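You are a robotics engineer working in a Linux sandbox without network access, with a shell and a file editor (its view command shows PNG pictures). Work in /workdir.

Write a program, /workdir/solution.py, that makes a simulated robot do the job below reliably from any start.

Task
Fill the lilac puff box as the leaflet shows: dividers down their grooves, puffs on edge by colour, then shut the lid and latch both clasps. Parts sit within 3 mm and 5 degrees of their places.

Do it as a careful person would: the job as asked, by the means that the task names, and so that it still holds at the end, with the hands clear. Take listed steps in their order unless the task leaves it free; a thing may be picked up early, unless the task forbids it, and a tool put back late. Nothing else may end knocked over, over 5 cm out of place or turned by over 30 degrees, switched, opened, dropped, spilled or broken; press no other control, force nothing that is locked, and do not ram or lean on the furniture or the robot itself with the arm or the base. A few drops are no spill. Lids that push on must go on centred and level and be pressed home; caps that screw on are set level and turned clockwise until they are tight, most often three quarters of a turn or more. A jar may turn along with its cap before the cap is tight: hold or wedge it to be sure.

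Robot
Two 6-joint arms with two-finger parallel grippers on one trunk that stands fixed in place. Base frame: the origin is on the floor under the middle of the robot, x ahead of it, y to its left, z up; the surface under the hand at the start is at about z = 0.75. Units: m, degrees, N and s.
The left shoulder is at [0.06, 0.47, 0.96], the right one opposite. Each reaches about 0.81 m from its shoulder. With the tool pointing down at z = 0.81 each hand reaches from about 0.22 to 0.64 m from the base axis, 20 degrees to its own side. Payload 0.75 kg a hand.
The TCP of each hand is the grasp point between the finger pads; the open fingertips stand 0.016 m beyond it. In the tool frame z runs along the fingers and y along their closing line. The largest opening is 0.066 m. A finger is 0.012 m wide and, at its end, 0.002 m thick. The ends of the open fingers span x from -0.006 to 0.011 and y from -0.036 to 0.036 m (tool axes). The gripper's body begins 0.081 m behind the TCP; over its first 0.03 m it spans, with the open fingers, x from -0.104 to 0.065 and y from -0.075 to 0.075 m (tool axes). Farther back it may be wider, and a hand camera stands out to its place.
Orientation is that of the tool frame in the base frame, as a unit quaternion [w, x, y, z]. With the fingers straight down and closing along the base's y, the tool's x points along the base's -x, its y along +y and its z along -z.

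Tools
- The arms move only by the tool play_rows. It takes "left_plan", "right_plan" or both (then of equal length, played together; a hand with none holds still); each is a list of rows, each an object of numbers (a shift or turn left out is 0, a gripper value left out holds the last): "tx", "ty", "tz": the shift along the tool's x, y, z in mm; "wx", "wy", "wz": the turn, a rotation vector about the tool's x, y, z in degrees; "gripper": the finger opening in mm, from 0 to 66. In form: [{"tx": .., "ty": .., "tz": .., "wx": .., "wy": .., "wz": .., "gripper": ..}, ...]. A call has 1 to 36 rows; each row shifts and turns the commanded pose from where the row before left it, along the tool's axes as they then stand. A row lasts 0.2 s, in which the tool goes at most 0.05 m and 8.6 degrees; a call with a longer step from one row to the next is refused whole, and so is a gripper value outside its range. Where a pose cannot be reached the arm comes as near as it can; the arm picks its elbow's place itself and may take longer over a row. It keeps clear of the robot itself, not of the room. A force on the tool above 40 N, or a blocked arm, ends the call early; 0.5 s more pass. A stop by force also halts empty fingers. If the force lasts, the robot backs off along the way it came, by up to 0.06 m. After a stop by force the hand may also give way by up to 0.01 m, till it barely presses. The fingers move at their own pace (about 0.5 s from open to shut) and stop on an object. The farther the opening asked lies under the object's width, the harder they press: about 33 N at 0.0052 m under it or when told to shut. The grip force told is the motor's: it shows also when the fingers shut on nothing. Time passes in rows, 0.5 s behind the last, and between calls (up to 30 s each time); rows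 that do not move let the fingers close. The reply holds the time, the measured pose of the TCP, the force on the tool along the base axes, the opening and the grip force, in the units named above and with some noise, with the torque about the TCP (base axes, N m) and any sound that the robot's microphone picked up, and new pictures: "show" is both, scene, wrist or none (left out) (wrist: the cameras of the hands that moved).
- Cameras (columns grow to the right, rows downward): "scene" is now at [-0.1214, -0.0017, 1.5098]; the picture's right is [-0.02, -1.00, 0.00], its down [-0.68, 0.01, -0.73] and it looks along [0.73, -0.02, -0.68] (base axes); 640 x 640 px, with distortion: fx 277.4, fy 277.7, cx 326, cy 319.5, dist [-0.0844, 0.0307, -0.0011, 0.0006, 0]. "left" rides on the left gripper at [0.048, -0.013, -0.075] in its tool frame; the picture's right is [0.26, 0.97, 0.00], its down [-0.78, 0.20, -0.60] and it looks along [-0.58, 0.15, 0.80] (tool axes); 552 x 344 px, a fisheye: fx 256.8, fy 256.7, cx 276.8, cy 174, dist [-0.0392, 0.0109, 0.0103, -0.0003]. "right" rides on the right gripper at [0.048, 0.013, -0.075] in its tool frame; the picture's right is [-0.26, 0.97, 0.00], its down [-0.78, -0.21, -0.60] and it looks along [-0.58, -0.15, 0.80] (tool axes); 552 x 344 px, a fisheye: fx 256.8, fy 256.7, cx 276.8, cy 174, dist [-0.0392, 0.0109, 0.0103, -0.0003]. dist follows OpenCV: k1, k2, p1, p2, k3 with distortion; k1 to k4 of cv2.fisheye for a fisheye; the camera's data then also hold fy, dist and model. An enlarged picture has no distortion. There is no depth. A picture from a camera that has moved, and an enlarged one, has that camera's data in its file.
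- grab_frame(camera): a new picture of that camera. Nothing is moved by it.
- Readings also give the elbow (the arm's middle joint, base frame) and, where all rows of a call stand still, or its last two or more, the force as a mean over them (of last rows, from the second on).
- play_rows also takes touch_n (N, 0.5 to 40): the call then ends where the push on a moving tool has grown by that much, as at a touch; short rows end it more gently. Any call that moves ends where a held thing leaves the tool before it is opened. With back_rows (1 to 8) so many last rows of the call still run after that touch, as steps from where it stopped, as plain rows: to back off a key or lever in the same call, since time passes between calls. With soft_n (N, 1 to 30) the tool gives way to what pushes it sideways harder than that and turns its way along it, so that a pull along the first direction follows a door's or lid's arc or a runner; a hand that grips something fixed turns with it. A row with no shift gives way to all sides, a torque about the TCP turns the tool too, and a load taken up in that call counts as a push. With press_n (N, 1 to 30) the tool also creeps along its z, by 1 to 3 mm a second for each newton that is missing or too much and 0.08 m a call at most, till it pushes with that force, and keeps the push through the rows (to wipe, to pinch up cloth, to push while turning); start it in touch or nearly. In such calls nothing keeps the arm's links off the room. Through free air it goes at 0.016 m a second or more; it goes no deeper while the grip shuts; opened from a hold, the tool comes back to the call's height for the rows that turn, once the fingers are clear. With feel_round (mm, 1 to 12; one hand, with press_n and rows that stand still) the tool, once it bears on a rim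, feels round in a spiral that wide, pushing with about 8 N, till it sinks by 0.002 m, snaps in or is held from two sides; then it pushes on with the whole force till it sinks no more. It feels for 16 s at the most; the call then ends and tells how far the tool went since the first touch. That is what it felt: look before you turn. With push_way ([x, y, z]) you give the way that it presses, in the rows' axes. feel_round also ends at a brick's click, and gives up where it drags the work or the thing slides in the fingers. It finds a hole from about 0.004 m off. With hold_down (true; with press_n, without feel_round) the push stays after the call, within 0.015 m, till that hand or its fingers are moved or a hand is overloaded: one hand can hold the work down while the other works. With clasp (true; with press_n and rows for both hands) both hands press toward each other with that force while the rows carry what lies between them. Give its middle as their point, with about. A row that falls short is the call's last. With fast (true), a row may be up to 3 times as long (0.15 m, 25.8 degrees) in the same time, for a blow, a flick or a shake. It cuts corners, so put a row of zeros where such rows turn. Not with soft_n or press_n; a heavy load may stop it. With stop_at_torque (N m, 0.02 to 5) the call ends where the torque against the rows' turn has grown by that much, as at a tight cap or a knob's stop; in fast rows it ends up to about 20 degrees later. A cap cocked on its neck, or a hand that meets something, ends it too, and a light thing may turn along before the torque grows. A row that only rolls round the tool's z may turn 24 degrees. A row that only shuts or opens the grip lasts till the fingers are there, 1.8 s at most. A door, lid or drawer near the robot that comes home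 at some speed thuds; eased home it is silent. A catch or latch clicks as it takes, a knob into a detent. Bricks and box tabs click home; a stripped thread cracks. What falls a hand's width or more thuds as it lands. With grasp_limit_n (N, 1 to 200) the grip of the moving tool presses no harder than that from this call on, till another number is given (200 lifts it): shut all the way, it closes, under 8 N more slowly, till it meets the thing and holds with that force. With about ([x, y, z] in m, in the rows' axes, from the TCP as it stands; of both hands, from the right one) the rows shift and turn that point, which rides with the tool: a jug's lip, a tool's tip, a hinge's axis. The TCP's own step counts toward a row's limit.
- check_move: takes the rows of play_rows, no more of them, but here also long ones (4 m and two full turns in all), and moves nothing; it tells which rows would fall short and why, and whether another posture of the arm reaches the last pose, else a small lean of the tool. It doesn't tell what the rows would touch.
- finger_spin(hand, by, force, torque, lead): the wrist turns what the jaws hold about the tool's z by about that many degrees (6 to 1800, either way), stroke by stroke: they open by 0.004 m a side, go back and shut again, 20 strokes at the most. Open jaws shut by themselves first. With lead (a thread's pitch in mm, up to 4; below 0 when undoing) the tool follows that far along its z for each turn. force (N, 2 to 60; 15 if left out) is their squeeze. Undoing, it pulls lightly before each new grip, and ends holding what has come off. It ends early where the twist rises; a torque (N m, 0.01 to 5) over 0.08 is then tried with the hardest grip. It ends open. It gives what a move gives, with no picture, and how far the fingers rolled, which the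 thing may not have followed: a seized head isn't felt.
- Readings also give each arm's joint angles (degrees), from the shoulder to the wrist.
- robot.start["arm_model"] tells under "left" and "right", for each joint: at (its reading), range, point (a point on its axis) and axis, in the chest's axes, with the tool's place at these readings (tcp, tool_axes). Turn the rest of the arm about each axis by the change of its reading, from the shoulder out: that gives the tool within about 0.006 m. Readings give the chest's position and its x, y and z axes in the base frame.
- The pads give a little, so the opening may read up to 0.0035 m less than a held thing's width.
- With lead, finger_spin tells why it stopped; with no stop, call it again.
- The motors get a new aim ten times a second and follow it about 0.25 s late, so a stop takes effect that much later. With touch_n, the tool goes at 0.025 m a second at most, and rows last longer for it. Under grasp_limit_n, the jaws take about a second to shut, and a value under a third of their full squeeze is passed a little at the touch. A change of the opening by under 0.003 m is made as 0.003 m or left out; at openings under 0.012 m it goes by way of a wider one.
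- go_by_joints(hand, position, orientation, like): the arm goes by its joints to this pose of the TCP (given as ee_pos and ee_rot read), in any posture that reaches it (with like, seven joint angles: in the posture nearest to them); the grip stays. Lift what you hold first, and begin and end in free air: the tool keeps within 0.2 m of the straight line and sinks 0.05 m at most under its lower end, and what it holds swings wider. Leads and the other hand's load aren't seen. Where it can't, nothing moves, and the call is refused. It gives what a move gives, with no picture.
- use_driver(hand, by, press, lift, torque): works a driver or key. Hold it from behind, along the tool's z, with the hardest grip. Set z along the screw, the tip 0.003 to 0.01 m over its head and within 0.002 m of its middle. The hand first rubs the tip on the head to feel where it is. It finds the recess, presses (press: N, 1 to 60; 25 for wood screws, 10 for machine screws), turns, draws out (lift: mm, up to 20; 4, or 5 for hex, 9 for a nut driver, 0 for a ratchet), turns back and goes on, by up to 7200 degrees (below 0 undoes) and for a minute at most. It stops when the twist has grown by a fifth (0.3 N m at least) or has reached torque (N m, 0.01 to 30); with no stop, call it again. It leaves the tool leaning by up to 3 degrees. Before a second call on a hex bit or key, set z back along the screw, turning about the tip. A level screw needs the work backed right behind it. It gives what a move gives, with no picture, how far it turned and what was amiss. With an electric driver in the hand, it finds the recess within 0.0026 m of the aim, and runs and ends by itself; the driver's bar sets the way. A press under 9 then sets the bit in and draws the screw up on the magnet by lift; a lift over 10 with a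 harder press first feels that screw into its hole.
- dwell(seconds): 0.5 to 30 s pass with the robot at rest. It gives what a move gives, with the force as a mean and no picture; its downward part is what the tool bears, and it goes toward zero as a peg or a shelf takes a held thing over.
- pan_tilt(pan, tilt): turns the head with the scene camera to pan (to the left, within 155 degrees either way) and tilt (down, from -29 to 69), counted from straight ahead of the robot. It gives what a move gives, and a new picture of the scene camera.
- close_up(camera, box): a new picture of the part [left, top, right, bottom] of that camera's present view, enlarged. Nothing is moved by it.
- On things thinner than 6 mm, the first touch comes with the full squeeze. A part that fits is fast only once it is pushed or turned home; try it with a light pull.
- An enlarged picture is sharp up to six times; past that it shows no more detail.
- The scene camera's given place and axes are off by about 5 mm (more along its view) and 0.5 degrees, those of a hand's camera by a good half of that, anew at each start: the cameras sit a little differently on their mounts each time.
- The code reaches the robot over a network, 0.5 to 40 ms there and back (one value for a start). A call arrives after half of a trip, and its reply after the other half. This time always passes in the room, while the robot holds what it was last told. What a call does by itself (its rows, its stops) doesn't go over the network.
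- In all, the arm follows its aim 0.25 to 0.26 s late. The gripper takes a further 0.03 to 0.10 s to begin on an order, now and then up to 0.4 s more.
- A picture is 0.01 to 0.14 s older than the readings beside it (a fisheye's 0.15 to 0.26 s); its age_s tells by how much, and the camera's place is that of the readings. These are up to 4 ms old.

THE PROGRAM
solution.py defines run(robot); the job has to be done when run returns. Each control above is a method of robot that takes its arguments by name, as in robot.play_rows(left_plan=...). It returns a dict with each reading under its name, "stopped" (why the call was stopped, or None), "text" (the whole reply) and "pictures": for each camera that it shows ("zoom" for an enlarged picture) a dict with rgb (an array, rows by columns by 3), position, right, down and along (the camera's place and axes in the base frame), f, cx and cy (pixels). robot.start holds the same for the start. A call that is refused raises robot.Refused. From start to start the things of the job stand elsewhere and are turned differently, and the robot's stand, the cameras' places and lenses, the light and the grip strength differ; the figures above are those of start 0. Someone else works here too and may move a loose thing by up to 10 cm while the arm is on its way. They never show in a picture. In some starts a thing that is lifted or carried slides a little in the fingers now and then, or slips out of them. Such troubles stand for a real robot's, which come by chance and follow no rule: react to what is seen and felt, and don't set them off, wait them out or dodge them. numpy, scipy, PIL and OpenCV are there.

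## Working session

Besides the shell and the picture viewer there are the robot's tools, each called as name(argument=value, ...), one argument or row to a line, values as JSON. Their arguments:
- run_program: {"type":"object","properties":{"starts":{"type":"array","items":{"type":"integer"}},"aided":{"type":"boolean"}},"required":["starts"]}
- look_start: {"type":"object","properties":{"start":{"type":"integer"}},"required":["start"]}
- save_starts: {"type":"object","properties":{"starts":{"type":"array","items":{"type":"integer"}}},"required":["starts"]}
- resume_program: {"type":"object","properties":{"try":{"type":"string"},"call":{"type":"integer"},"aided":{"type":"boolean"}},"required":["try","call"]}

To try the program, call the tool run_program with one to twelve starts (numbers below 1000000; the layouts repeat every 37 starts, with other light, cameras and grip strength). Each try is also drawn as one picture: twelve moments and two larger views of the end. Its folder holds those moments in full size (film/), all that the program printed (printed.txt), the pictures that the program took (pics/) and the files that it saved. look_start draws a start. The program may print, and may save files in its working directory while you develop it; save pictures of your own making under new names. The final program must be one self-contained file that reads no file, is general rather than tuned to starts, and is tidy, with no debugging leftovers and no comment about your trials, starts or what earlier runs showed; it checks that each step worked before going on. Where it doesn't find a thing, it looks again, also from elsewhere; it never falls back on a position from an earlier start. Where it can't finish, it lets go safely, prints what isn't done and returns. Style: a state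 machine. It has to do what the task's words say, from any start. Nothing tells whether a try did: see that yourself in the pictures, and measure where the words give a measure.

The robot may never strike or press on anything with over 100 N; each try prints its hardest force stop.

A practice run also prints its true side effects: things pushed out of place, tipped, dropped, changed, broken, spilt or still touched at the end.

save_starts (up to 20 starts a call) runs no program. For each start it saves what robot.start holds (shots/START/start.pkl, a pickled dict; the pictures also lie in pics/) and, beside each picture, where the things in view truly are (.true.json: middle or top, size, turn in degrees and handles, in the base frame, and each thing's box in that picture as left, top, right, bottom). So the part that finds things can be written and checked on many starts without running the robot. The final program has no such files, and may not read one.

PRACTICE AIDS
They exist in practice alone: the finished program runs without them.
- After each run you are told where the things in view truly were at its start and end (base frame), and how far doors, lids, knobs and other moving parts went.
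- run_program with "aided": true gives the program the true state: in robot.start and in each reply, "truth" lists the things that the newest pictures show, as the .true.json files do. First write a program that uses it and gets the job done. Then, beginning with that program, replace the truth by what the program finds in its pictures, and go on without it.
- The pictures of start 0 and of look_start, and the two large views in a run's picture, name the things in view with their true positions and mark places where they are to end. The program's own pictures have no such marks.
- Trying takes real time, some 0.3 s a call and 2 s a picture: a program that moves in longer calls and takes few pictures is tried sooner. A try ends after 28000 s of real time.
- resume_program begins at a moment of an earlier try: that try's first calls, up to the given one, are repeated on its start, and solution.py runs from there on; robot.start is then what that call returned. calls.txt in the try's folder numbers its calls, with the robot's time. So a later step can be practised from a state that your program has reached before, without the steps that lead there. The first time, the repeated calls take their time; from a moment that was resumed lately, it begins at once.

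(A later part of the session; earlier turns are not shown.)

```bash
cd /workdir && cat src/arm.py src/log.py
```

```text
# ---------------------------------------------------------------- one arm

STILL = {'tx': 0.0}


class Trouble(Exception):
    """A step did not work out; the text says what was seen."""


class Dropped(Trouble):
    """A part has left the fingers; place is where it was last held."""

    def __init__(self, part, place):
        super().__init__('the %s has left the fingers' % part.name)
        self.part, self.place = part, place


def quaternion_pose(position, q):
    return pose(Rot.from_quat([q[1], q[2], q[3], q[0]]).as_matrix(), position)


def nominal_mount(name):
    s = SIDE[name]
    along = unit([-0.5768, 0.1527 * s, 0.8025])
    right = unit([0.2562 * s, 0.9666, 0.0])
    right = unit(right - along * (right @ along))
    return pose(np.column_stack([right, np.cross(along, right), along]), [0.0483, -0.0128 * s, -0.0742])


def lead(q, sense):
    """How far the command has to lie ahead of joints that move in the given sense, for weight and friction."""
    load = 1.6 * (UPPER_ARM[0] * np.cos(q[1]) + UPPER_ARM[1] * np.sin(q[1])) + FOREARM * np.sin(q[1] + q[2]) - 0.4
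    sag = np.array([0, -0.8 - 1.7 * load, -0.5, 0, -0.05, 0])
    return np.radians(sag + sense * np.array([0.25, 0.53 + load, 0.37, 0.11, 0.08, 0.24]))


def with_lead(goal, start):
    return goal + lead(goal, np.clip((goal - start) / np.radians(0.06), -1, 1))


class Arm:
    """Keeps the commanded joints and the calibration of one arm."""

    def __init__(self, robot, name):
        self.robot, self.name = robot, name
        self.mount = nominal_mount(name)
        self.offset, self.offsets, self.station = np.zeros(6), {}, None
        self.cast = self.part = self.held = None
        self.lens = View(robot.start['pictures'][name])
        self.read(robot.start)
        self.lose_track()

    def lose_track(self):
        self.command = self.q + lead(self.q, 0)
        self.unsure = np.full(6, np.radians(1.0) ** 2)

    def keep_track(self, start, last):
        """Corrects the reckoned command by where the joints have come to rest; last began the move's final leg."""
        moved = self.q - last
        stuck = np.abs(moved) < np.radians(0.2)
        ahead = np.clip(self.command - self.q, lead(self.q, -1), lead(self.q, 1))
        ahead = np.where(stuck, ahead, lead(self.q, np.sign(moved)))
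        self.unsure += np.radians(0.03) ** 2 + (0.004 * np.abs(self.q - start).max()) ** 2
        gain = self.unsure / (self.unsure + np.radians(np.where(stuck, 0.3, 0.17)) ** 2)
        self.command = self.command + gain * (self.q + ahead - self.command)
        self.unsure *= 1 - gain * ~stuck

    def read(self, reply):
        n = self.name
        self.reply = reply
        self.width = reply[n + '_gripper_width']
        self.force = np.array(reply.get(n + '_mean force', reply[n + '_force']), float)
        q = np.radians(np.array(reply[n + '_joint angles'], float)[[0, 1, 3, 4, 5, 6]])
        q[[0, 3, 5]] *= -SIDE[n]
        turned = quaternion_pose((0, 0, 0), reply[n + '_ee_rot'])

        def misfit(q):
            T = forward(n, q)
            elbow = shoulder(n) + rot('z', np.degrees(q[0])) @ rot('y', np.degrees(q[1])) @ [UPPER_ARM[0], 0, UPPER_ARM[1]]
            return np.r_[T[:3, 3] - reply[n + '_ee_pos'], elbow - reply[n + '_elbow'], 0.05 * to_vec(inv(turned) @ T)[3:]]

        r, J = slopes(misfit, q)
        self.q = q - np.linalg.solve(J.T @ J + 0.06 ** 2 * np.eye(6), J.T @ r)

    @property
    def tool(self):
        """Where the tool truly is, as far as the pictures have shown."""
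        return forward(self.name, self.q + self.offset)

    def joints_for(self, T):
        q = inverse(self.name, T)
        if q is None or wrist_reach(self.name, T) > 0.602:
            raise Trouble('the %s arm cannot reach %s' % (self.name, T[:3, 3].round(3)))
        return q - self.offset

    def rows_to(self, joints, step, spin=6.0):
        """Rows that lead the command through the given joint angles."""
        rows, q0 = [], self.command
        for q1 in joints:
            n = 1
            while True:
                path = [forward(self.name, q0 + (q1 - q0) * k / n) for k in range(n + 1)]
                moves = np.array([to_vec(inv(a) @ b) for a, b in zip(path, path[1:])])
                excess = max(np.linalg.norm(moves[:, :3], axis=1).max() / step,
                             np.degrees(np.linalg.norm(moves[:, 3:], axis=1).max()) / spin)
                if excess <= 1:
                    break
                n = max(n + 1, int(n * excess))
            for move in moves:
                values = np.r_[1000 * move[:3], np.degrees(move[3:])]
                rows.append(dict(zip(('tx', 'ty', 'tz', 'wx', 'wy', 'wz'), map(float, values))))
            q0 = q1
        return rows

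    def send(self, rows, **options):
        """Plays rows; a stop or an emptied grip is a trouble."""
        self.read(self.robot.play_rows(**{self.name + '_plan': rows}, **options))
        stopped = self.reply['stopped']
        if stopped:
            self.wait(0.5)
            self.lose_track()
        self.check_hold()
        if stopped:
            raise Trouble('the %s arm was stopped: %s' % (self.name, stopped))

    def wait(self, seconds):
        self.read(self.robot.dwell(seconds=seconds))

    def check_hold(self):
        if self.part and self.width < self.part.thinnest:
            part, self.part = self.part, None
            raise Dropped(part, self.tool @ self.held)

    def play(self, path, step, spin):
        """Leads the joints along a path that begins where they are."""
        commands = [with_lead(path[1], path[0]) - path[1] + path[0]] + [with_lead(b, a) for a, b in zip(path, path[1:])]
        rows = self.rows_to(commands, step, spin) + [STILL] * 2
        for k in range(0, len(rows), 36):
            self.send(rows[k:k + 36])
        self.command = commands[-1]
        self.keep_track(path[0], path[-2])

    def travel(self, *poses):
        """A quick move through free air."""
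        self.play([self.q] + [self.joints_for(T) for T in poses], 0.04, 8.0)

    def glide(self, *goals, step=0.01):
        """A slow move in straight lines."""
        path, start = [self.q], self.tool
        for goal in goals:
            way = to_vec(inv(start) @ goal)
            count = int(np.ceil(max(np.linalg.norm(way[:3]) / 0.025, np.linalg.norm(way[3:]) / 0.1, 1e-3)))
            path += [self.joints_for(start @ from_vec(way * k / count)) for k in range(1, count + 1)]
            start = goal
        self.play(path, step, 4.0)

    def rise(self, height):
        """Takes the fingertips straight up to a height over the table, drawing in where the reach ends."""
        goal = shift(z=TABLE + height - (self.tool @ TIP)[2, 3]) @ self.tool
        if goal[2, 3] > self.tool[2, 3] + 0.005:
            while wrist_reach(self.name, goal) > 0.597:
                goal = pose(p=0.002 * unit(shoulder(self.name) - goal[:3, 3])) @ goal
            self.glide(goal, step=0.02)

    def off_by(self, goal):
        """How far the fingertips, or the part that they hold, are from a goal; height counts less."""
        point = self.held if self.part else TIP
        way = ((self.tool @ point)[:3, 3] - (goal @ point)[:3, 3]) * [1, 1, 0.4]
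        return float(np.hypot(np.linalg.norm(way), 0.03 * np.linalg.norm(to_vec(inv(self.tool) @ goal)[3:])))

    def settle(self, goal, within, tries=4):
        """Closes in on a goal; tells whether the hand got near enough."""
        for _ in range(tries):
            if self.off_by(goal) < within:
                break
            self.glide(goal)
        return self.off_by(goal) < within

    def ease(self, *rows, **options):
        """Takes the strain off the joints, so that they stay at rest through the rows that follow."""
        eased = self.q + lead(self.q, 0)
        self.send(self.rows_to([eased], 0.04, 8.0) + list(rows), **options)
        self.command = eased

    def grip(self, opening, **options):
        self.ease({'gripper': 1000.0 * opening}, **options)

    def take(self, part, place):
        """Shuts the fingers on a part that stands at a place; tells whether they hold it."""
        self.grip(0.0, grasp_limit_n=part.grip_force)
        if part.thinnest <= self.width <= part.thickest:
            self.part, self.held = part, inv(self.tool) @ place
        return self.part is not None

    def release(self, opening):
        self.part = None
        self.grip(opening)

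    def picture(self, half=0.95, down=-0.55, right=0.0):
        """An undistorted picture round a direction of the hand's camera."""
        ends = self.lens.pixels([[right - half, down, 1], [right + half, down, 1]])
        row = np.clip(ends[:, 1].mean(), 8, self.lens.h - 8)
        box = [max(ends[0, 0], 0), row - 6, min(ends[1, 0], self.lens.w), row + 6]
        reply = self.robot.close_up(camera=self.name, box=[int(round(v)) for v in box])
        return View(reply['pictures']['zoom'], self.cast)

    def calibrate(self, view):
        """Finds the camera's place on the hand from the fingertips' outline."""
        def edges(view, T, reach):
            return find_steps(view, -view.grey, T, finger_lines(inv(T)[:3, 3], self.width), reach, 0.08)

        nominal = nominal_mount(self.name)
        fit = Fit(view, edges, lambda x: inv(nominal @ from_vec(x)), np.repeat([0.003, 0.005], 3), 24)
        if fit.share > 0.7:
            self.mount = inv(fit.T)
        return fit.share > 0.7

    def head_for(self, thing):
        """Takes up the joint errors that were last seen at a thing."""
        self.offset = self.offsets.get(thing.name, self.offset)

    def locate(self, thing, view, wide=False):
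        """Fits a thing on the table and this arm's joint errors to a picture; tells whether it fitted."""
        def place(x):
            return inv(forward(self.name, self.q + self.offset + x[:6]) @ self.mount) @ thing.pose @ planar(x[6:])

        doubt = (0.15, 0.5) if thing.name in self.offsets else (0.3, 1.2) if self.offsets else (0.3, 3.0)
        sigma = np.r_[np.radians(np.repeat(doubt, 3)), (0.012, 0.012, 0.04) if wide else (0.003, 0.003, 0.01)]
        start = search(view, thing, place, sigma, 4000)[0] if wide else None
        fit = Fit(view, thing.edges, place, sigma, np.ceil((0.13 if wide else 0.08) * view.f[0]), start)
        if fit.share < 0.45 or fit.count < (40 if wide else 20):
            return False
        if self.cast is None:
            self.cast = view.white
        self.offset = self.offsets[thing.name] = self.offset + fit.x[:6]
        thing.pose = thing.pose @ planar(fit.x[6:])
        return True

    def inspect(self, view):
        """Fits the pose of the held part to a picture; tells whether it fitted."""
        part = self.part
        for scale in (1, 3):
            fit = Fit(view, part.edges, lambda x: inv(self.mount) @ self.held @ part.form(x), part.play * scale,
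                      np.ceil(0.04 * scale * view.f[0]))
            if fit.share >= 0.6 and fit.count >= 15:
                self.held = self.held @ from_vec(fit.x)
                return True
        return False

    def spot(self, part, guess, view, sigma):
        """The pose of a part near a guess as this arm's camera sees it, or None."""
        seen = inv(self.tool @ self.mount) @ guess
        fit = Fit(view, part.edges, lambda x: seen @ part.form(x), sigma,
                  np.ceil(2.5 * sigma[:3].max() / seen[2, 3] * view.f[0] + 3))
        return guess @ from_vec(fit.x) if fit.share > 0.45 and fit.count >= 15 else None

# ======== dev logging layer
import pickle,traceback
np.set_printoptions(precision=2,suppress=True,linewidth=200)
LOG=[];LAST={}
def fmt(T): v=to_vec(T);return '%s %s'%((v[:3]*1000).round(1),np.degrees(v[3:]).round(1))
_print=print
def print(*a):
    LAST['lines']=LAST.get('lines',0)+1
    if LAST['lines']==20000: raise SystemError('too many lines')
    s=' '.join(map(str,a));open('out.txt','a').write(s+'\n')
    if s.startswith(('Trouble','dividers','Not done','Done','EXC')): _print(s)
_fi=Fit.__init__
def _fit(self,*a,**k): _fi(self,*a,**k);LAST['fit']=self
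Fit.__init__=_fit
def _entry(a,v):
    if not hasattr(v,'no'):
        v.no=len(LOG);v.im=np.clip(v.rgb[:,:,::-1]*(190/v.white.max()),0,255).astype(np.uint8).copy()
        LOG.append(dict(arm=a.name,state=LAST.get('state'),jpg=cv2.imencode('.jpg',v.rgb,[1,97,cv2.IMWRITE_JPEG_SAMPLING_FACTOR,cv2.IMWRITE_JPEG_SAMPLING_FACTOR_444])[1],cast=v.cast,f=v.f,c=v.c,tool=a.tool,mount=a.mount,q=a.q,offset=a.offset,width=a.width,part=a.part and a.part.name,held0=a.held,poses={t.name:t.pose for t in LAST['things']},dividers=set(LAST['things'][0].dividers),lid=LAST['things'][0].lid))
    return LOG[v.no]
def _mark(v,col):
    f=LAST['fit']
    for p,k in zip(v.pixels(apply(f.T,f.found[:,:3])),f.met):
        if abs(p).max()<3000: cv2.circle(v.im,(int(p[0]*16),int(p[1]*16)),14,col if k else (0,0,255),-1,cv2.LINE_AA,4)
    cv2.imwrite('d%03d.jpg'%v.no,v.im)
_loc=Arm.locate
def _locate(a,th,v,**k):
    e=_entry(a,v);ok=_loc(a,th,v,**k);f=LAST['fit'];e.update(T=f.T,thing=th.name,pose=th.pose,tool1=a.tool,ok=ok);_mark(v,(0,160,0))
    print('  %d'%v.no,a.name[0],th.name,'ok' if ok else 'NO',k or '','s %.2f n %d'%(f.share,f.count),'moved',fmt(inv(f.place(0*f.x))@f.T),'tip',fmt(inv(th.pose)@a.tool@TIP@DOWN));return ok
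Arm.locate=_locate
_ins=Arm.inspect
def _inspect(a,v):
    e=_entry(a,v);h=a.held;ok=_ins(a,v);f=LAST['fit'];e['held']=a.held;_mark(v,(255,100,0))
    print('  %d    held'%v.no,'ok' if ok else 'NO','s %.2f n %d'%(f.share,f.count),'by',fmt(inv(h)@a.held),'at',fmt(inv(LAST['things'][0].pose)@a.tool@a.held));return ok
Arm.inspect=_inspect
_sp=Arm.spot
def _spot(a,part,guess,v,*r,**k):
    e=_entry(a,v);T=_sp(a,part,guess,v,*r,**k);f=LAST['fit'];e.setdefault('spots',[]).append((part.name,guess,T));_mark(v,(255,0,255))
    print('  %d    spot'%v.no,part.name,'s %.2f n %d'%(f.share,f.count),T is not None and fmt(inv(guess)@T));return T
Arm.spot=_spot
def _snap(job):
    d={k:v for k,v in job.__dict__.items() if k not in('robot','arms','left','right','arm')}
    d['armstate']={a.name:{k:v for k,v in a.__dict__.items() if k not in('robot','reply','lens')} for a in job.arms};d['armname']=getattr(job,'arm',job.left).name
    return d
def _plain(o):
    if isinstance(o,np.ndarray): return ('nd',o.round(6).tolist())
    if isinstance(o,(np.floating,np.integer,np.bool_)): return o.item()
    if isinstance(o,Counter): return ('counter',dict(o))
    if isinstance(o,dict): return {k:_plain(v) for k,v in o.items()}
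    if isinstance(o,list): return [_plain(v) for v in o]
    if isinstance(o,(Box,Rack,Tray,Puff,Divider,Dropped)): return ('obj',type(o).__name__,{k:_plain(v) for k,v in o.__dict__.items() if k not in('rim','lid_rim','ribs')})
    return o
def _unplain(o):
    if isinstance(o,tuple) and o and o[0]=='nd': return np.array(o[1])
    if isinstance(o,tuple) and o and o[0]=='counter': return Counter(o[1])
    if isinstance(o,tuple) and o and o[0]=='obj':
        c=globals()[o[1]];x=c() if c in(Box,Rack,Tray) else c.__new__(c);x.__dict__.update(_unplain(o[2]));return x
    if isinstance(o,dict): return {k:_unplain(v) for k,v in o.items()}
    if isinstance(o,list): return [_unplain(v) for v in o]
    return o
class _Count:
    def __init__(s,r,n): s.r=r;s.n=n;s.Refused=r.Refused;s.start=r.start;s.clock=0
    def __getattr__(s,k):
        f=getattr(s.r,k)
        def g(**kw):
            s.n+=1;r=f(**kw);s.clock=r.get('clock',s.clock)
            if r.get('truth'): LAST['truth']=r['truth']
            if r.get('heard'): print('  heard',r['heard'])
            if r.get('stopped'): print('  stopped',r['stopped'])
            return r
        return g
def _wrap(name):
    f=getattr(Job,name)
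    def g(job):
        LAST['state']=name;r=job.robot;LAST['n']=LAST.get('n',0)+1
        if LAST['n']>700: raise SystemError('too many states')
        if name!='choose': print('STATE',name,'call',r.n,'t %.0f'%r.clock,'goal',job.goal)
        open('states.txt','a').write(repr((r.n,name,_plain(_snap(job))))+'\n')
        return f(job)
    setattr(Job,name,g)
for _n in 'check_divider check_puffs begin survey choose finish fetch_divider seat_divider fetch_puff hand_over seat_puff drop_puff lift_misplaced shut_lid latch find_stray rescue set_up check_all'.split():
    if hasattr(Job,_n): _wrap(_n)
_fot=find_on_table
def find_on_table(v,t):
    T=_fot(v,t);cv2.imwrite('s%03d.jpg'%len(LOG),np.clip(v.rgb[:,:,::-1]*(190/v.white.max()),0,255).astype(np.uint8));print('  survey',t.name,T is not None and fmt(T));return T
def _score(robot):
    t=robot.grab_frame(camera='scene')['truth'];t=t['things'] if isinstance(t,dict) else t
    d=np.array([x['centre'] for x in t if x['name']=='divider']);b=[x for x in t if 'box' in x['name']][0]
    B=flat_pose(*b['centre'][:2],0.781,b['yaw']+90)@shift(0.0026)
    if len(d)==5 and abs(apply(inv(B),d)[:,0]).max()<0.003:
        e=apply(inv(B),d);e=e[np.argsort(-e[:,1])];B=B@flat_pose(e[:,0].mean(),e[:,1].mean(),0,-np.degrees(np.polyfit(e[:,1],e[:,0],1)[0]))
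    o=[]
    for x in t:
        p=apply(inv(B),x['centre'])
        if x['name']=='divider': k=np.argmin(abs(p[1]-np.array(GROOVES)));e=p-[0,GROOVES[k],0];n='D%d'%k
        elif 'cushion' in x['name']: k=min((i for i in range(12) if PLACES[i][0] in x['name']),key=lambda i:abs(p[1]-PLACES[i][1]));e=p-[0,PLACES[k][1],0];n='P%d'%k
        else: continue
        o.append((np.linalg.norm(e)*1000,n,e*1000,(x['yaw']-yaw_of(B)+45)%90-45,x['tilt']))
    for r in sorted(o,key=lambda r:(r[1][0],int(r[1][1:]))): print('TRUE',r[1],r[2].round(1),'%.0f'%r[3],r[4])
    print('Done score: n %d worst'%len(o),' '.join('%s %.1f'%(r[1],r[0]) for r in sorted(o,key=lambda r:-r[0])[:3]),'yaw %.0f'%max(abs(r[3]) for r in o))
def run(robot):
    R=globals().get('RESUME');robot=_Count(robot,R[0] if R else 0)
    if R: robot.start=dict(robot.dwell(seconds=0.5),pictures={n:robot.grab_frame(camera=n)['pictures'][n] for n in SIDE})
    job=Job(robot)
    if R:
        d=_unplain(R[2])
        for a in job.arms:
            q,w=a.q,a.width;a.__dict__.update(d['armstate'][a.name]);a.q,a.width=q,w
            if a.cast is not None: a.cast=np.float32(a.cast)
        job.arm=getattr(job,d.pop('armname'));d.pop('armstate');job.__dict__.update(d);job.begin=getattr(job,R[1])
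    LAST['things']=(job.box,job.rack,job.tray)
    try:
        if 'probe' in globals(): probe(job)
        else: job.run()
    except Exception: print('EXC',traceback.format_exc())
    finally:
        if 'truth' in robot.start or 'truth' in LAST: _score(robot)
        print('END t %.0f'%robot.clock,'box',job.box.pose is not None and fmt(job.box.pose));pickle.dump(LOG,open('log.pkl','wb'))
```

```bash
cd /workdir && sed -n 1,290p src/job.py
```

```text
# ---------------------------------------------------------------- the job

CRUISE = 0.125
TILTS = range(0, 45, 5)
DIVIDER_GRIP = shift(z=0.009)
PUFF_GRIP = shift(z=0.018)
TRAY_RIBBON = -95.0
MEETING = flat_pose(0.3, 0.06, 0.98, 35)
MEETING_TILTS = (78, -25)
LOOSE = np.r_[0.003, 0.003, 0.002, np.radians([3, 0.01, 3]), 0.05]
SEATED = np.r_[0.004, 0.002, 0.0004, np.radians([2, 0.01, 2]), 0.05]
PUFF_TOLERANCE = 0.0024


def raised(T, height):
    """A frame moved straight up or down to a height over the table."""
    return shift(z=TABLE + height - T[2, 3]) @ T


def pinch(P, tilt):
    """The tool pose that holds a puff at P by the top of its faces."""
    return hand_at(P @ PUFF_GRIP, tilt)


def least_tilt(arm, *frames, liked=0):
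    """The tilt nearest to a liked one with which an arm works at and above all frames; large where it can't."""
    for tilt in sorted(TILTS, key=lambda tilt: abs(tilt - liked)):
        if reaches(arm.name, *[hand_at(raised(T, h), tilt) for T in frames for h in (0.04, CRUISE)]):
            return tilt
    return 90


def off_flat(ribbon):
    """The turn about its axis by which a puff misses standing on a flat of its rim."""
    return ribbon % FACET - FACET / 2


class Job:
    """The states are methods, each of which returns the next one."""

    def __init__(self, robot):
        self.robot = robot
        self.arms = self.left, self.right = Arm(robot, 'left'), Arm(robot, 'right')
        self.box, self.rack, self.tray = Box(), Rack(), Tray()
        self.tray.colours = None
        self.strays = []
        self.attempts = Counter()
        self.goal = None

    def run(self):
        state = self.begin
        while state:
            try:
                state = state()
            except Trouble as trouble:
                state = self.note(trouble)

    def note(self, trouble):
        print('Trouble:', trouble)
        if isinstance(trouble, Dropped):
            self.strays.append(trouble)
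        self.attempts['trouble'] += 1
        return self.survey if self.attempts['trouble'] <= 9 else self.finish

    def spend(self, *step, limit):
        """Counts a failed attempt at a step."""
        self.attempts[step] += 1
        if self.attempts[step] >= limit:
            self.attempts['trouble'] = 99
            raise Trouble('%s %s has failed %d times' % (*step, limit))

    # ------------------------------------------------------------ looking

    def park(self, arm, far=False):
        rest = shift(0.25, 0.55 * SIDE[arm.name], 1.02) if far else shift(0.3, 0.4 * SIDE[arm.name], 1.0)
        if arm.tool[1, 3] * SIDE[arm.name] < abs(rest[1, 3]) - 0.03 or arm.tool[2, 3] < 0.95:
            arm.rise(CRUISE)
            arm.travel(rest @ DOWN)

    def make_room(self, arm):
        self.park(self.left if arm is self.right else self.right)

    def look(self, arm, thing, half=0.95, needed=True):
        """Updates where a thing and the held part are; returns the picture."""
        view = arm.picture(half)
        if not arm.locate(thing, view) and needed:
            raise Trouble('the %s is not where it was' % thing.name)
        if arm.part:
            arm.inspect(view)
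        return view

    def approach(self, arm, thing, goal):
        """Brings a hand over a thing, to the tool pose goal(), and looks."""
        arm.rise(CRUISE)
        known = thing.name in arm.offsets
        arm.head_for(thing)
        if not known:
            self.overlook(arm, thing)
        arm.travel(goal())
        view = arm.picture()
        if not arm.locate(thing, view):
            self.overlook(arm, thing)
            arm.travel(goal())
            return self.look(arm, thing)
        if arm.part:
            arm.inspect(view)
        return view

    def overlook(self, arm, thing):
        """Finds a thing afresh from high above it."""
        above = thing.pose @ shift(z=0.22)
        while not reaches(arm.name, hand_at(above, 10)):
            above = pose(p=0.01 * unit((shoulder(arm.name) - above[:3, 3]) * [1, 1, 0])) @ above
        arm.travel(hand_at(above, 10))
        view = arm.picture(1.0, -0.3)
        if not arm.locate(thing, view, wide=True):
            raise Trouble('the %s does not show from above' % thing.name)
        if thing is self.tray and not thing.colours:
            thing.sort_colours(view, arm.tool @ arm.mount)

    # ------------------------------------------------------------ states: getting the lay of the table

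    def begin(self):
        for arm in self.arms:
            if not arm.calibrate(arm.lens):
                arm.calibrate(View(self.robot.grab_frame(camera=arm.name)['pictures'][arm.name]))
        return self.survey

    def survey(self):
        for arm in self.arms:
            self.park(arm, far=True)
        scene = View(self.robot.pan_tilt(pan=0, tilt=52)['pictures']['scene'])
        uv = np.clip(scene.project(corners_of((0.2, 0.75), (-0.55, 0.62), (0.78,))), 0, scene.w - 1)
        view = View(self.robot.close_up(camera='scene', box=[int(k) for k in (*uv.min(0), *uv.max(0))])['pictures']['zoom'])
        for thing in (self.box, self.rack, self.tray):
            found = find_on_table(view, thing)
            if found is not None and (thing.pose is None or np.linalg.norm((found - thing.pose)[:2, 3]) > 0.015):
                thing.pose = found
                for arm in self.arms:
                    arm.offsets.pop(thing.name, None)
            if thing.pose is None:
                raise Trouble('the %s does not show in the head camera' % thing.name)
        return self.choose

    def choose(self):
        """Picks the next step of the leaflet."""
        box = self.box
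        if self.strays:
            stray = self.strays.pop()
            print('Trouble: DROP', fmt(inv(box.pose) @ stray.place), 'base', fmt(stray.place))
            if isinstance(stray.part, Divider):
                box.dividers.add(self.goal)
            else:
                box.puffs[self.goal] = None
        for arm in self.arms:
            if arm.part:
                self.arm = arm
                return self.seat_divider if isinstance(arm.part, Divider) else self.carry_puff
        if len(box.dividers) < len(GROOVES):
            return self.fetch_divider
        if self.misplaced():
            return self.lift_misplaced
        if len(box.puffs) < len(PLACES):
            return self.fetch_puff
        if box.lid:
            return self.shut_lid
        return self.latch if len(box.latched) < len(CLASPS) else self.finish

    def finish(self):
        for arm in self.arms:
            self.park(arm)
        box = self.box
        print('dividers', box.dividers, 'puffs', len(box.puffs), 'lid', box.lid, 'latched', box.latched)

    # ------------------------------------------------------------ states: dividers

    def groove(self, k):
        return self.box.pose @ shift(0, GROOVES[k], SEAT_HEIGHT)

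    def fetch_divider(self):
        """Fills the grooves from the far end; one that the left arm can't reach is served by way of a nearer one."""
        box, rack = self.box, self.rack
        k = max(set(range(len(GROOVES))) - box.dividers)
        direct = least_tilt(self.left, self.groove(k))
        relays = [(max(least_tilt(self.left, self.groove(j)), least_tilt(self.right, self.groove(j), self.groove(k))) + 10, -j)
                  for j in range(k)]
        relay, via = min(relays, default=(90, 0))
        via = -via
        if direct > max(25, relay) and via in box.dividers:
            self.arm, self.goal = self.right, k
            self.pull_divider(box, shift(0, GROOVES[via], SEAT_HEIGHT))
            box.dividers.discard(via)
        else:
            self.arm, self.goal = self.left, via if direct > max(25, relay) else k
            slot = max(rack.full)
            self.pull_divider(rack, shift(*rack.slots[slot]))
            rack.full.discard(slot)
        return self.seat_divider

    def pull_divider(self, thing, slot):
        arm = self.arm
        tilt = least_tilt(arm, thing.pose @ slot, self.groove(self.goal), liked=12)

        def above(height):
            return hand_at(thing.pose @ slot @ DIVIDER_GRIP @ shift(z=height), tilt)

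        self.make_room(arm)
        arm.grip(0.016)
        self.approach(arm, thing, lambda: above(0.08))
        arm.glide(above(0.032), step=0.02)
        self.look(arm, thing)
        arm.settle(above(0.032), 0.002)
        arm.glide(above(0.0))
        arm.settle(above(0.0), 0.0012)
        if not arm.take(Divider(), thing.pose @ slot):
            arm.grip(0.016)
            raise Trouble('the fingers shut on no divider in the %s' % thing.name)

    def seat_divider(self):
        """The near corner dips in first and draws the box along, so that the far one clears the far rim."""
        arm, box, k = self.arm, self.box, self.goal

        def corner_at(x, z, dip=0):
            corner = box.pose @ shift(x, GROOVES[k], z) @ turn('y', -dip)
            return corner @ shift(Divider.half[0], 0, Divider.half[2]) @ inv(arm.held)

        def sunk_to(z):
            self.look(arm, box, 0.7, needed=False)
            ends = apply(inv(box.pose) @ arm.tool @ arm.held, corners_of((-0.045, 0.045), (0,), (-Divider.half[2],)))
            print('    ends', ends.ravel() * 1000)
            return np.abs(ends[:, 1] - GROOVES[k]).max() < 0.0022 and ends[:, 2].max() < z

        self.make_room(arm)
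        self.approach(arm, box, lambda: corner_at(-0.042, 0.082, 5))
        arm.glide(corner_at(-0.0422, 0.063, 5))
        self.look(arm, box, 0.7)
        arm.settle(corner_at(-0.0422, 0.063, 5), 0.0009)
        arm.glide(corner_at(-0.0485, 0.0505, 5), corner_at(-0.0493, 0.045, 2.5), step=0.003)
        if sunk_to(0.053):
            arm.glide(corner_at(-0.046, 0.035), corner_at(-0.0435, 0.009), step=0.008)
            if sunk_to(0.014):
                arm.release(0.012)
                return self.check_divider
        arm.rise(CRUISE)
        self.spend('divider', k, limit=5)
        return self.seat_divider

    def check_divider(self):
        arm, box, k = self.arm, self.box, self.goal
        arm.rise(0.085)
        sights = [box.sight_divider(self.look(arm, box), arm.tool @ arm.mount, k)]
        arm.glide(pose(p=box.pose[:3, 1] * 0.05 * SIDE[arm.name]) @ arm.tool, step=0.02)
        sights.append(box.sight_divider(self.look(arm, box), arm.tool @ arm.mount, k))
        print('    seated', k, None not in sights and 1000 * np.linalg.solve([(1, s[1]) for s in sights], [s[0] for s in sights]))
        box.dividers.add(k)
        return self.choose

    # ------------------------------------------------------------ states: puffs

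    def place(self, k):
        return self.box.pose @ shift(0, PLACES[k][1], SEAT_HEIGHT)

    def placer(self, k):
        """The arm that sets a puff in, and its tilt; the right one spares the hand-over."""
        left, right = (least_tilt(arm, self.place(k)) for arm in self.arms)
        return (self.right, right) if right <= max(left, 20) else (self.left, left)

    def fetch_puff(self):
        """Takes a puff so turned in the fingers that it will come down on a flat of its rim."""
        arm, tray = self.right, self.tray
        self.goal = k = min(set(range(len(PLACES))) - set(self.box.puffs))
        self.make_room(arm)
        arm.grip(0.028)
        if not tray.colours:
            self.overlook(arm, tray)
        slot = min(j for j in tray.full if tray.colours[j] == PLACES[k][0])
        puff = Puff(PLACES[k][0])
        placer, later = self.placer(k)
        later += 3 * (later > 0)
        direct = placer is arm
        tilt = max(least_tilt(arm, tray.pose @ shift(*tray.slots[slot])), 22 * direct)
        ribbon = TRAY_RIBBON + tilt - later - (0 if direct else MEETING_TILTS[0] - MEETING_TILTS[1])
        more = -off_flat(ribbon) % FACET
        if more <= 17.5:
            tilt += more
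        else:
            later += FACET - more
        puff.tilt = later
        turned = turn('y', later * direct - tilt)
```

```bash
cd /workdir && sed -n 290,700p src/job.py
```

```text
        turned = turn('y', later * direct - tilt)

        def place():
            return tray.pose @ shift(*tray.slots[slot])

        def above(height):
            return shift(z=height) @ pinch(place() @ turned, later * direct)

        self.approach(arm, tray, lambda: above(0.07))
        arm.glide(above(0.025), step=0.02)
        if arm.spot(puff, place(), self.look(arm, tray), LOOSE) is None:
            raise Trouble('no %s shows in its slot' % puff.name)
        arm.glide(above(0.0))
        arm.settle(above(0.0), 0.0015)
        if not arm.take(puff, place() @ turned):
            arm.grip(0.028)
            raise Trouble('the fingers shut on no puff in the tray')
        tray.full.discard(slot)
        puff.squash = arm.width / 0.016
        self.arm = arm
        return self.carry_puff

    def carry_puff(self):
        return self.seat_puff if self.placer(self.goal)[0] is self.arm else self.hand_over

    def hand_over(self):
        giver, puff = self.arm, self.arm.part
        taker = self.left if giver is self.right else self.right
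        giver.rise(CRUISE)
        giver.inspect(giver.picture())
        taker.rise(CRUISE)
        taker.grip(0.03)
        taker.travel(shift(0.3, 0.25 * SIDE[taker.name], 1.04) @ DOWN)
        giver.travel(pinch(MEETING @ turn('y', -MEETING_TILTS[0]), 0))
        P = pose(MEETING[:3, :3], (giver.tool @ giver.held)[:3, 3]) @ turn('y', puff.tilt - MEETING_TILTS[1])

        def short(distance):
            return pinch(P, puff.tilt) @ shift(z=-distance)

        taker.travel(short(0.1), short(0.035))
        for distance, sigma in ((0.012, LOOSE * [1.5, 3, 1, 1, 1, 1, 1]), (0.0, LOOSE / 2)):
            P = taker.spot(puff, P, taker.picture(), sigma)
            if P is None:
                taker.travel(taker.tool @ shift(z=-0.06))
                giver.wait(0.5)
                giver.check_hold()
                raise Trouble('the offered puff does not show')
            taker.glide(short(distance))
        taker.settle(short(0.0), 0.0015)
        if not taker.take(puff, P):
            taker.grip(0.03)
            taker.travel(short(0.1))
            raise Trouble('the fingers shut on no puff in the hand-over')
        taker.held[1, 3] = 0.0
        self.arm = taker
        giver.release(0.03)
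        giver.travel(giver.tool @ shift(z=-0.05), shift(0.3, 0.4 * SIDE[giver.name], 1.0) @ DOWN)
        return self.seat_puff

    def seat_puff(self):
        arm, puff = self.arm, self.arm.part

        def above(height):
            return self.place(self.goal) @ shift(z=height) @ inv(arm.held)

        self.make_room(arm)
        view = self.approach(arm, self.box, lambda: above(0.075))
        ribbon = puff.ribbon(view, inv(arm.mount) @ arm.held)
        print('    ribbon', ribbon)
        if ribbon is not None:
            arm.held = arm.held @ turn('y', off_flat(ribbon))
            if not reaches(arm.name, above(0.06)):
                arm.held = arm.held @ turn('y', FACET)
        arm.glide(above(0.06), step=0.02)
        arm.glide(above(0.03))
        return self.drop_puff

    def drop_puff(self):
        """Lets go with the fingertips level with the dividers' tops."""
        arm, k = self.arm, self.goal

        def goal():
            tips = apply(inv(arm.held) @ TIP, [(-0.005, 0, 0), (0.005, 0, 0)])[:, 2].min()
            drop = np.clip(RIM_HEIGHT - 0.002 - SEAT_HEIGHT - tips, 0.003, 0.013)
            return self.place(k) @ shift(z=drop) @ inv(arm.held)

        self.look(arm, self.box, needed=False)
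        arm.glide(goal())
        for _ in range(3):
            arm.settle(goal(), 0.0009)
            arm.ease(STILL)
            self.look(arm, self.box, needed=False)
            if arm.off_by(goal()) < 0.0012:
                break
        self.at = inv(self.place(k)) @ arm.tool @ arm.held
        arm.release(0.017)
        self.box.puffs[k] = None
        return self.check_puffs

    def check_puffs(self):
        """Sees where the puffs of a compartment have come to rest."""
        arm, k = self.arm, self.goal
        arm.rise(0.09)
        arm.wait(1.5)
        view = self.look(arm, self.box)
        for j in {k, k ^ 1} & set(self.box.puffs):
            self.measure_puff(arm, view, j)
        print('RESULT', arm.name, k, fmt(self.at), *[(j, self.box.puffs[j] is not None and fmt(self.box.puffs[j])) for j in (k, k ^ 1) if j in self.box.puffs])
        return self.choose

    def measure_puff(self, arm, view, k):
        """Notes how the puff of a place stands to it; None if it doesn't show there."""
        puff = Puff(PLACES[k][0])
        puff.squash = 0.97
        for x in (0.0, -0.011, 0.011):
            found = arm.spot(puff, self.place(k) @ shift(x), view, SEATED)
            if found is not None:
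                break
        self.box.puffs[k] = None if found is None else inv(self.place(k)) @ found

    def misplaced(self):
        return [k for k, T in self.box.puffs.items() if T is not None and self.attempts['puff', k] < 3
                and (np.linalg.norm(T[:2, 3]) > PUFF_TOLERANCE or T[1, 1] < np.cos(np.radians(3.8)))]

    def lift_misplaced(self):
        self.goal = k = self.misplaced()[0]
        self.attempts['puff', k] += 1
        self.arm, tilt = self.placer(k)
        arm, box, puff = self.arm, self.box, Puff(PLACES[k][0])
        print('CORRECT', k, fmt(box.puffs[k]))

        side = (-1) ** k

        def above(height, room):
            """The grip, kept off the divider by some room."""
            P = box.puffs[k]
            return self.place(k) @ pinch(shift(P[0, 3], side * min(side * P[1, 3], -room), height), tilt)

        self.make_room(arm)
        arm.grip(0.0175)
        if (arm.tool @ TIP)[2, 3] > TABLE + 0.1:
            self.approach(arm, box, lambda: above(0.07, 0))
        arm.glide(above(0.014, 0.0003))
        self.look(arm, box, needed=False)
        arm.settle(above(0.014, 0.0003), 0.0008)
        arm.glide(above(0.009, 0.0003), above(0.001, 0.0015), step=0.003)
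        arm.settle(above(0.001, 0.0015), 0.0015, 2)
        print('    down', fmt(inv(self.place(k)) @ arm.tool @ TIP @ DOWN))
        if not arm.take(puff, self.place(k) @ shift(box.puffs[k][0, 3])):
            print('    width', arm.width)
            arm.grip(0.0175)
            box.puffs[k] = None
            raise Trouble('the fingers shut on no puff in the box')
        arm.held[1, 3] = 0.0
        del box.puffs[k]
        puff.squash = arm.width / 0.016
        arm.glide(shift(z=0.012) @ arm.tool)
        return self.drop_puff

    # ------------------------------------------------------------ states: lid and clasps

    def shut_lid(self):
        """Lifts the lid by its left end with the shut fingers and carries it over its top."""
        arm, box = self.left, self.box
        first = min(-62, -55 - yaw_of(box.pose))

        def aim(point, heading):
            return hand_at(box.pose @ pose(rot('z', heading), point), 58)

        def sweep(last):
            angles = np.array([165, 150, 130, 110, 90, 75, 60, 45, 30])
            clear = np.interp(angles, (30, 60, 130), (0.01, 0.014, 0.018))
            headings = np.interp(angles, (60, 150), (last, first))
            return [aim(apply(lid_pose(a), (-0.017, 0.117, 0.0692 + c)), h) for a, c, h in zip(angles, clear, headings)]

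        self.make_room(arm)
        arm.grip(0.0, grasp_limit_n=200)
        self.approach(arm, box, lambda: hand_at(box.pose @ shift(0.03, 0.09, CRUISE), least_tilt(arm, self.place(0))))
        arm.travel(aim((0.12, 0.165, 0.12), first), aim((0.12, 0.16, 0.06), first))
        self.look(arm, box)
        arm.glide(aim((0.12, 0.155, 0.03), first))
        arm.glide(aim((0.12, 0.117, 0.03), first))
        last = next((h for h in (-80, -92, -102) if reaches(arm.name, *sweep(h))), -92)
        for T in sweep(last):
            arm.glide(T)
        arm.rise(0.16)
        box.lid = 0
        return self.latch

    def latch(self):
        """One finger holds the lid down while the other squeezes the clasp home."""
        box = self.box
        k = min(set(range(len(CLASPS))) - box.latched)
        self.attempts['clasp', k] += 1
        if self.attempts['clasp', k] > 3:
            return self.finish

        def straddle(arm, lean, x, z):
            fingers = shift(x, CLASPS[k] + 0.004 * SIDE[arm.name], z) @ turn('y', -21) @ shift(-0.033) @ turn('z', -90 * SIDE[arm.name])
            return hand_at(box.pose @ fingers, lean)

        ways = [(arm, lean) for lean in (10, 20, 30, 40) for arm in (self.arms if k == 0 else self.arms[::-1])]
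        arm, lean = next((way for way in ways if reaches(way[0].name, straddle(*way, -0.008, 0.14), straddle(*way, -0.006, 0.07))),
                         ways[0])
        print('LATCH', k, arm.name, lean)

        def front():
            arm.travel(straddle(arm, lean, -0.008, 0.14))
            view = arm.picture()
            if not arm.locate(box, view, wide=True):
                raise Trouble('the shut box does not show')
            return box.clasp_front(view, arm.tool @ arm.mount, CLASPS[k])

        self.make_room(arm)
        arm.rise(0.13)
        arm.head_for(box)
        arm.grip(0.066, grasp_limit_n=200)
        out = front()
        print('    front', out)
        if out is None:
            box.lid = 180.0
            raise Trouble('no clasp shows at the front of the box')
        arm.glide(straddle(arm, lean, -0.008, 0.1), step=0.02)
        self.look(arm, box)
        arm.glide(straddle(arm, lean, -0.007, 0.085))
        arm.glide(straddle(arm, lean, -0.006, 0.074))
        arm.send([STILL] * 10, press_n=21 + 3 * self.attempts['clasp', k], push_way=list(-arm.tool[2, :3]))
        print('    pressed', fmt(inv(box.pose) @ arm.tool @ TIP @ DOWN), arm.force)
        for opening in (62, 59, 56, 53, 50):
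            arm.send([{'gripper': float(opening)}])
            print('    ', opening, arm.width, arm.reply[arm.name + '_gripper_force'], arm.reply.get('heard'))
            clicked = 'click' in str(arm.reply.get('heard'))
            if clicked:
                break
        arm.send([{'gripper': 66.0}])
        arm.lose_track()
        arm.rise(0.095)
        out = front()
        print('    front', out)
        if out is not None and out < (0.067 if clicked else 0.063):
            box.latched.add(k)
        return self.choose


def run(robot):
    Job(robot).run()
```

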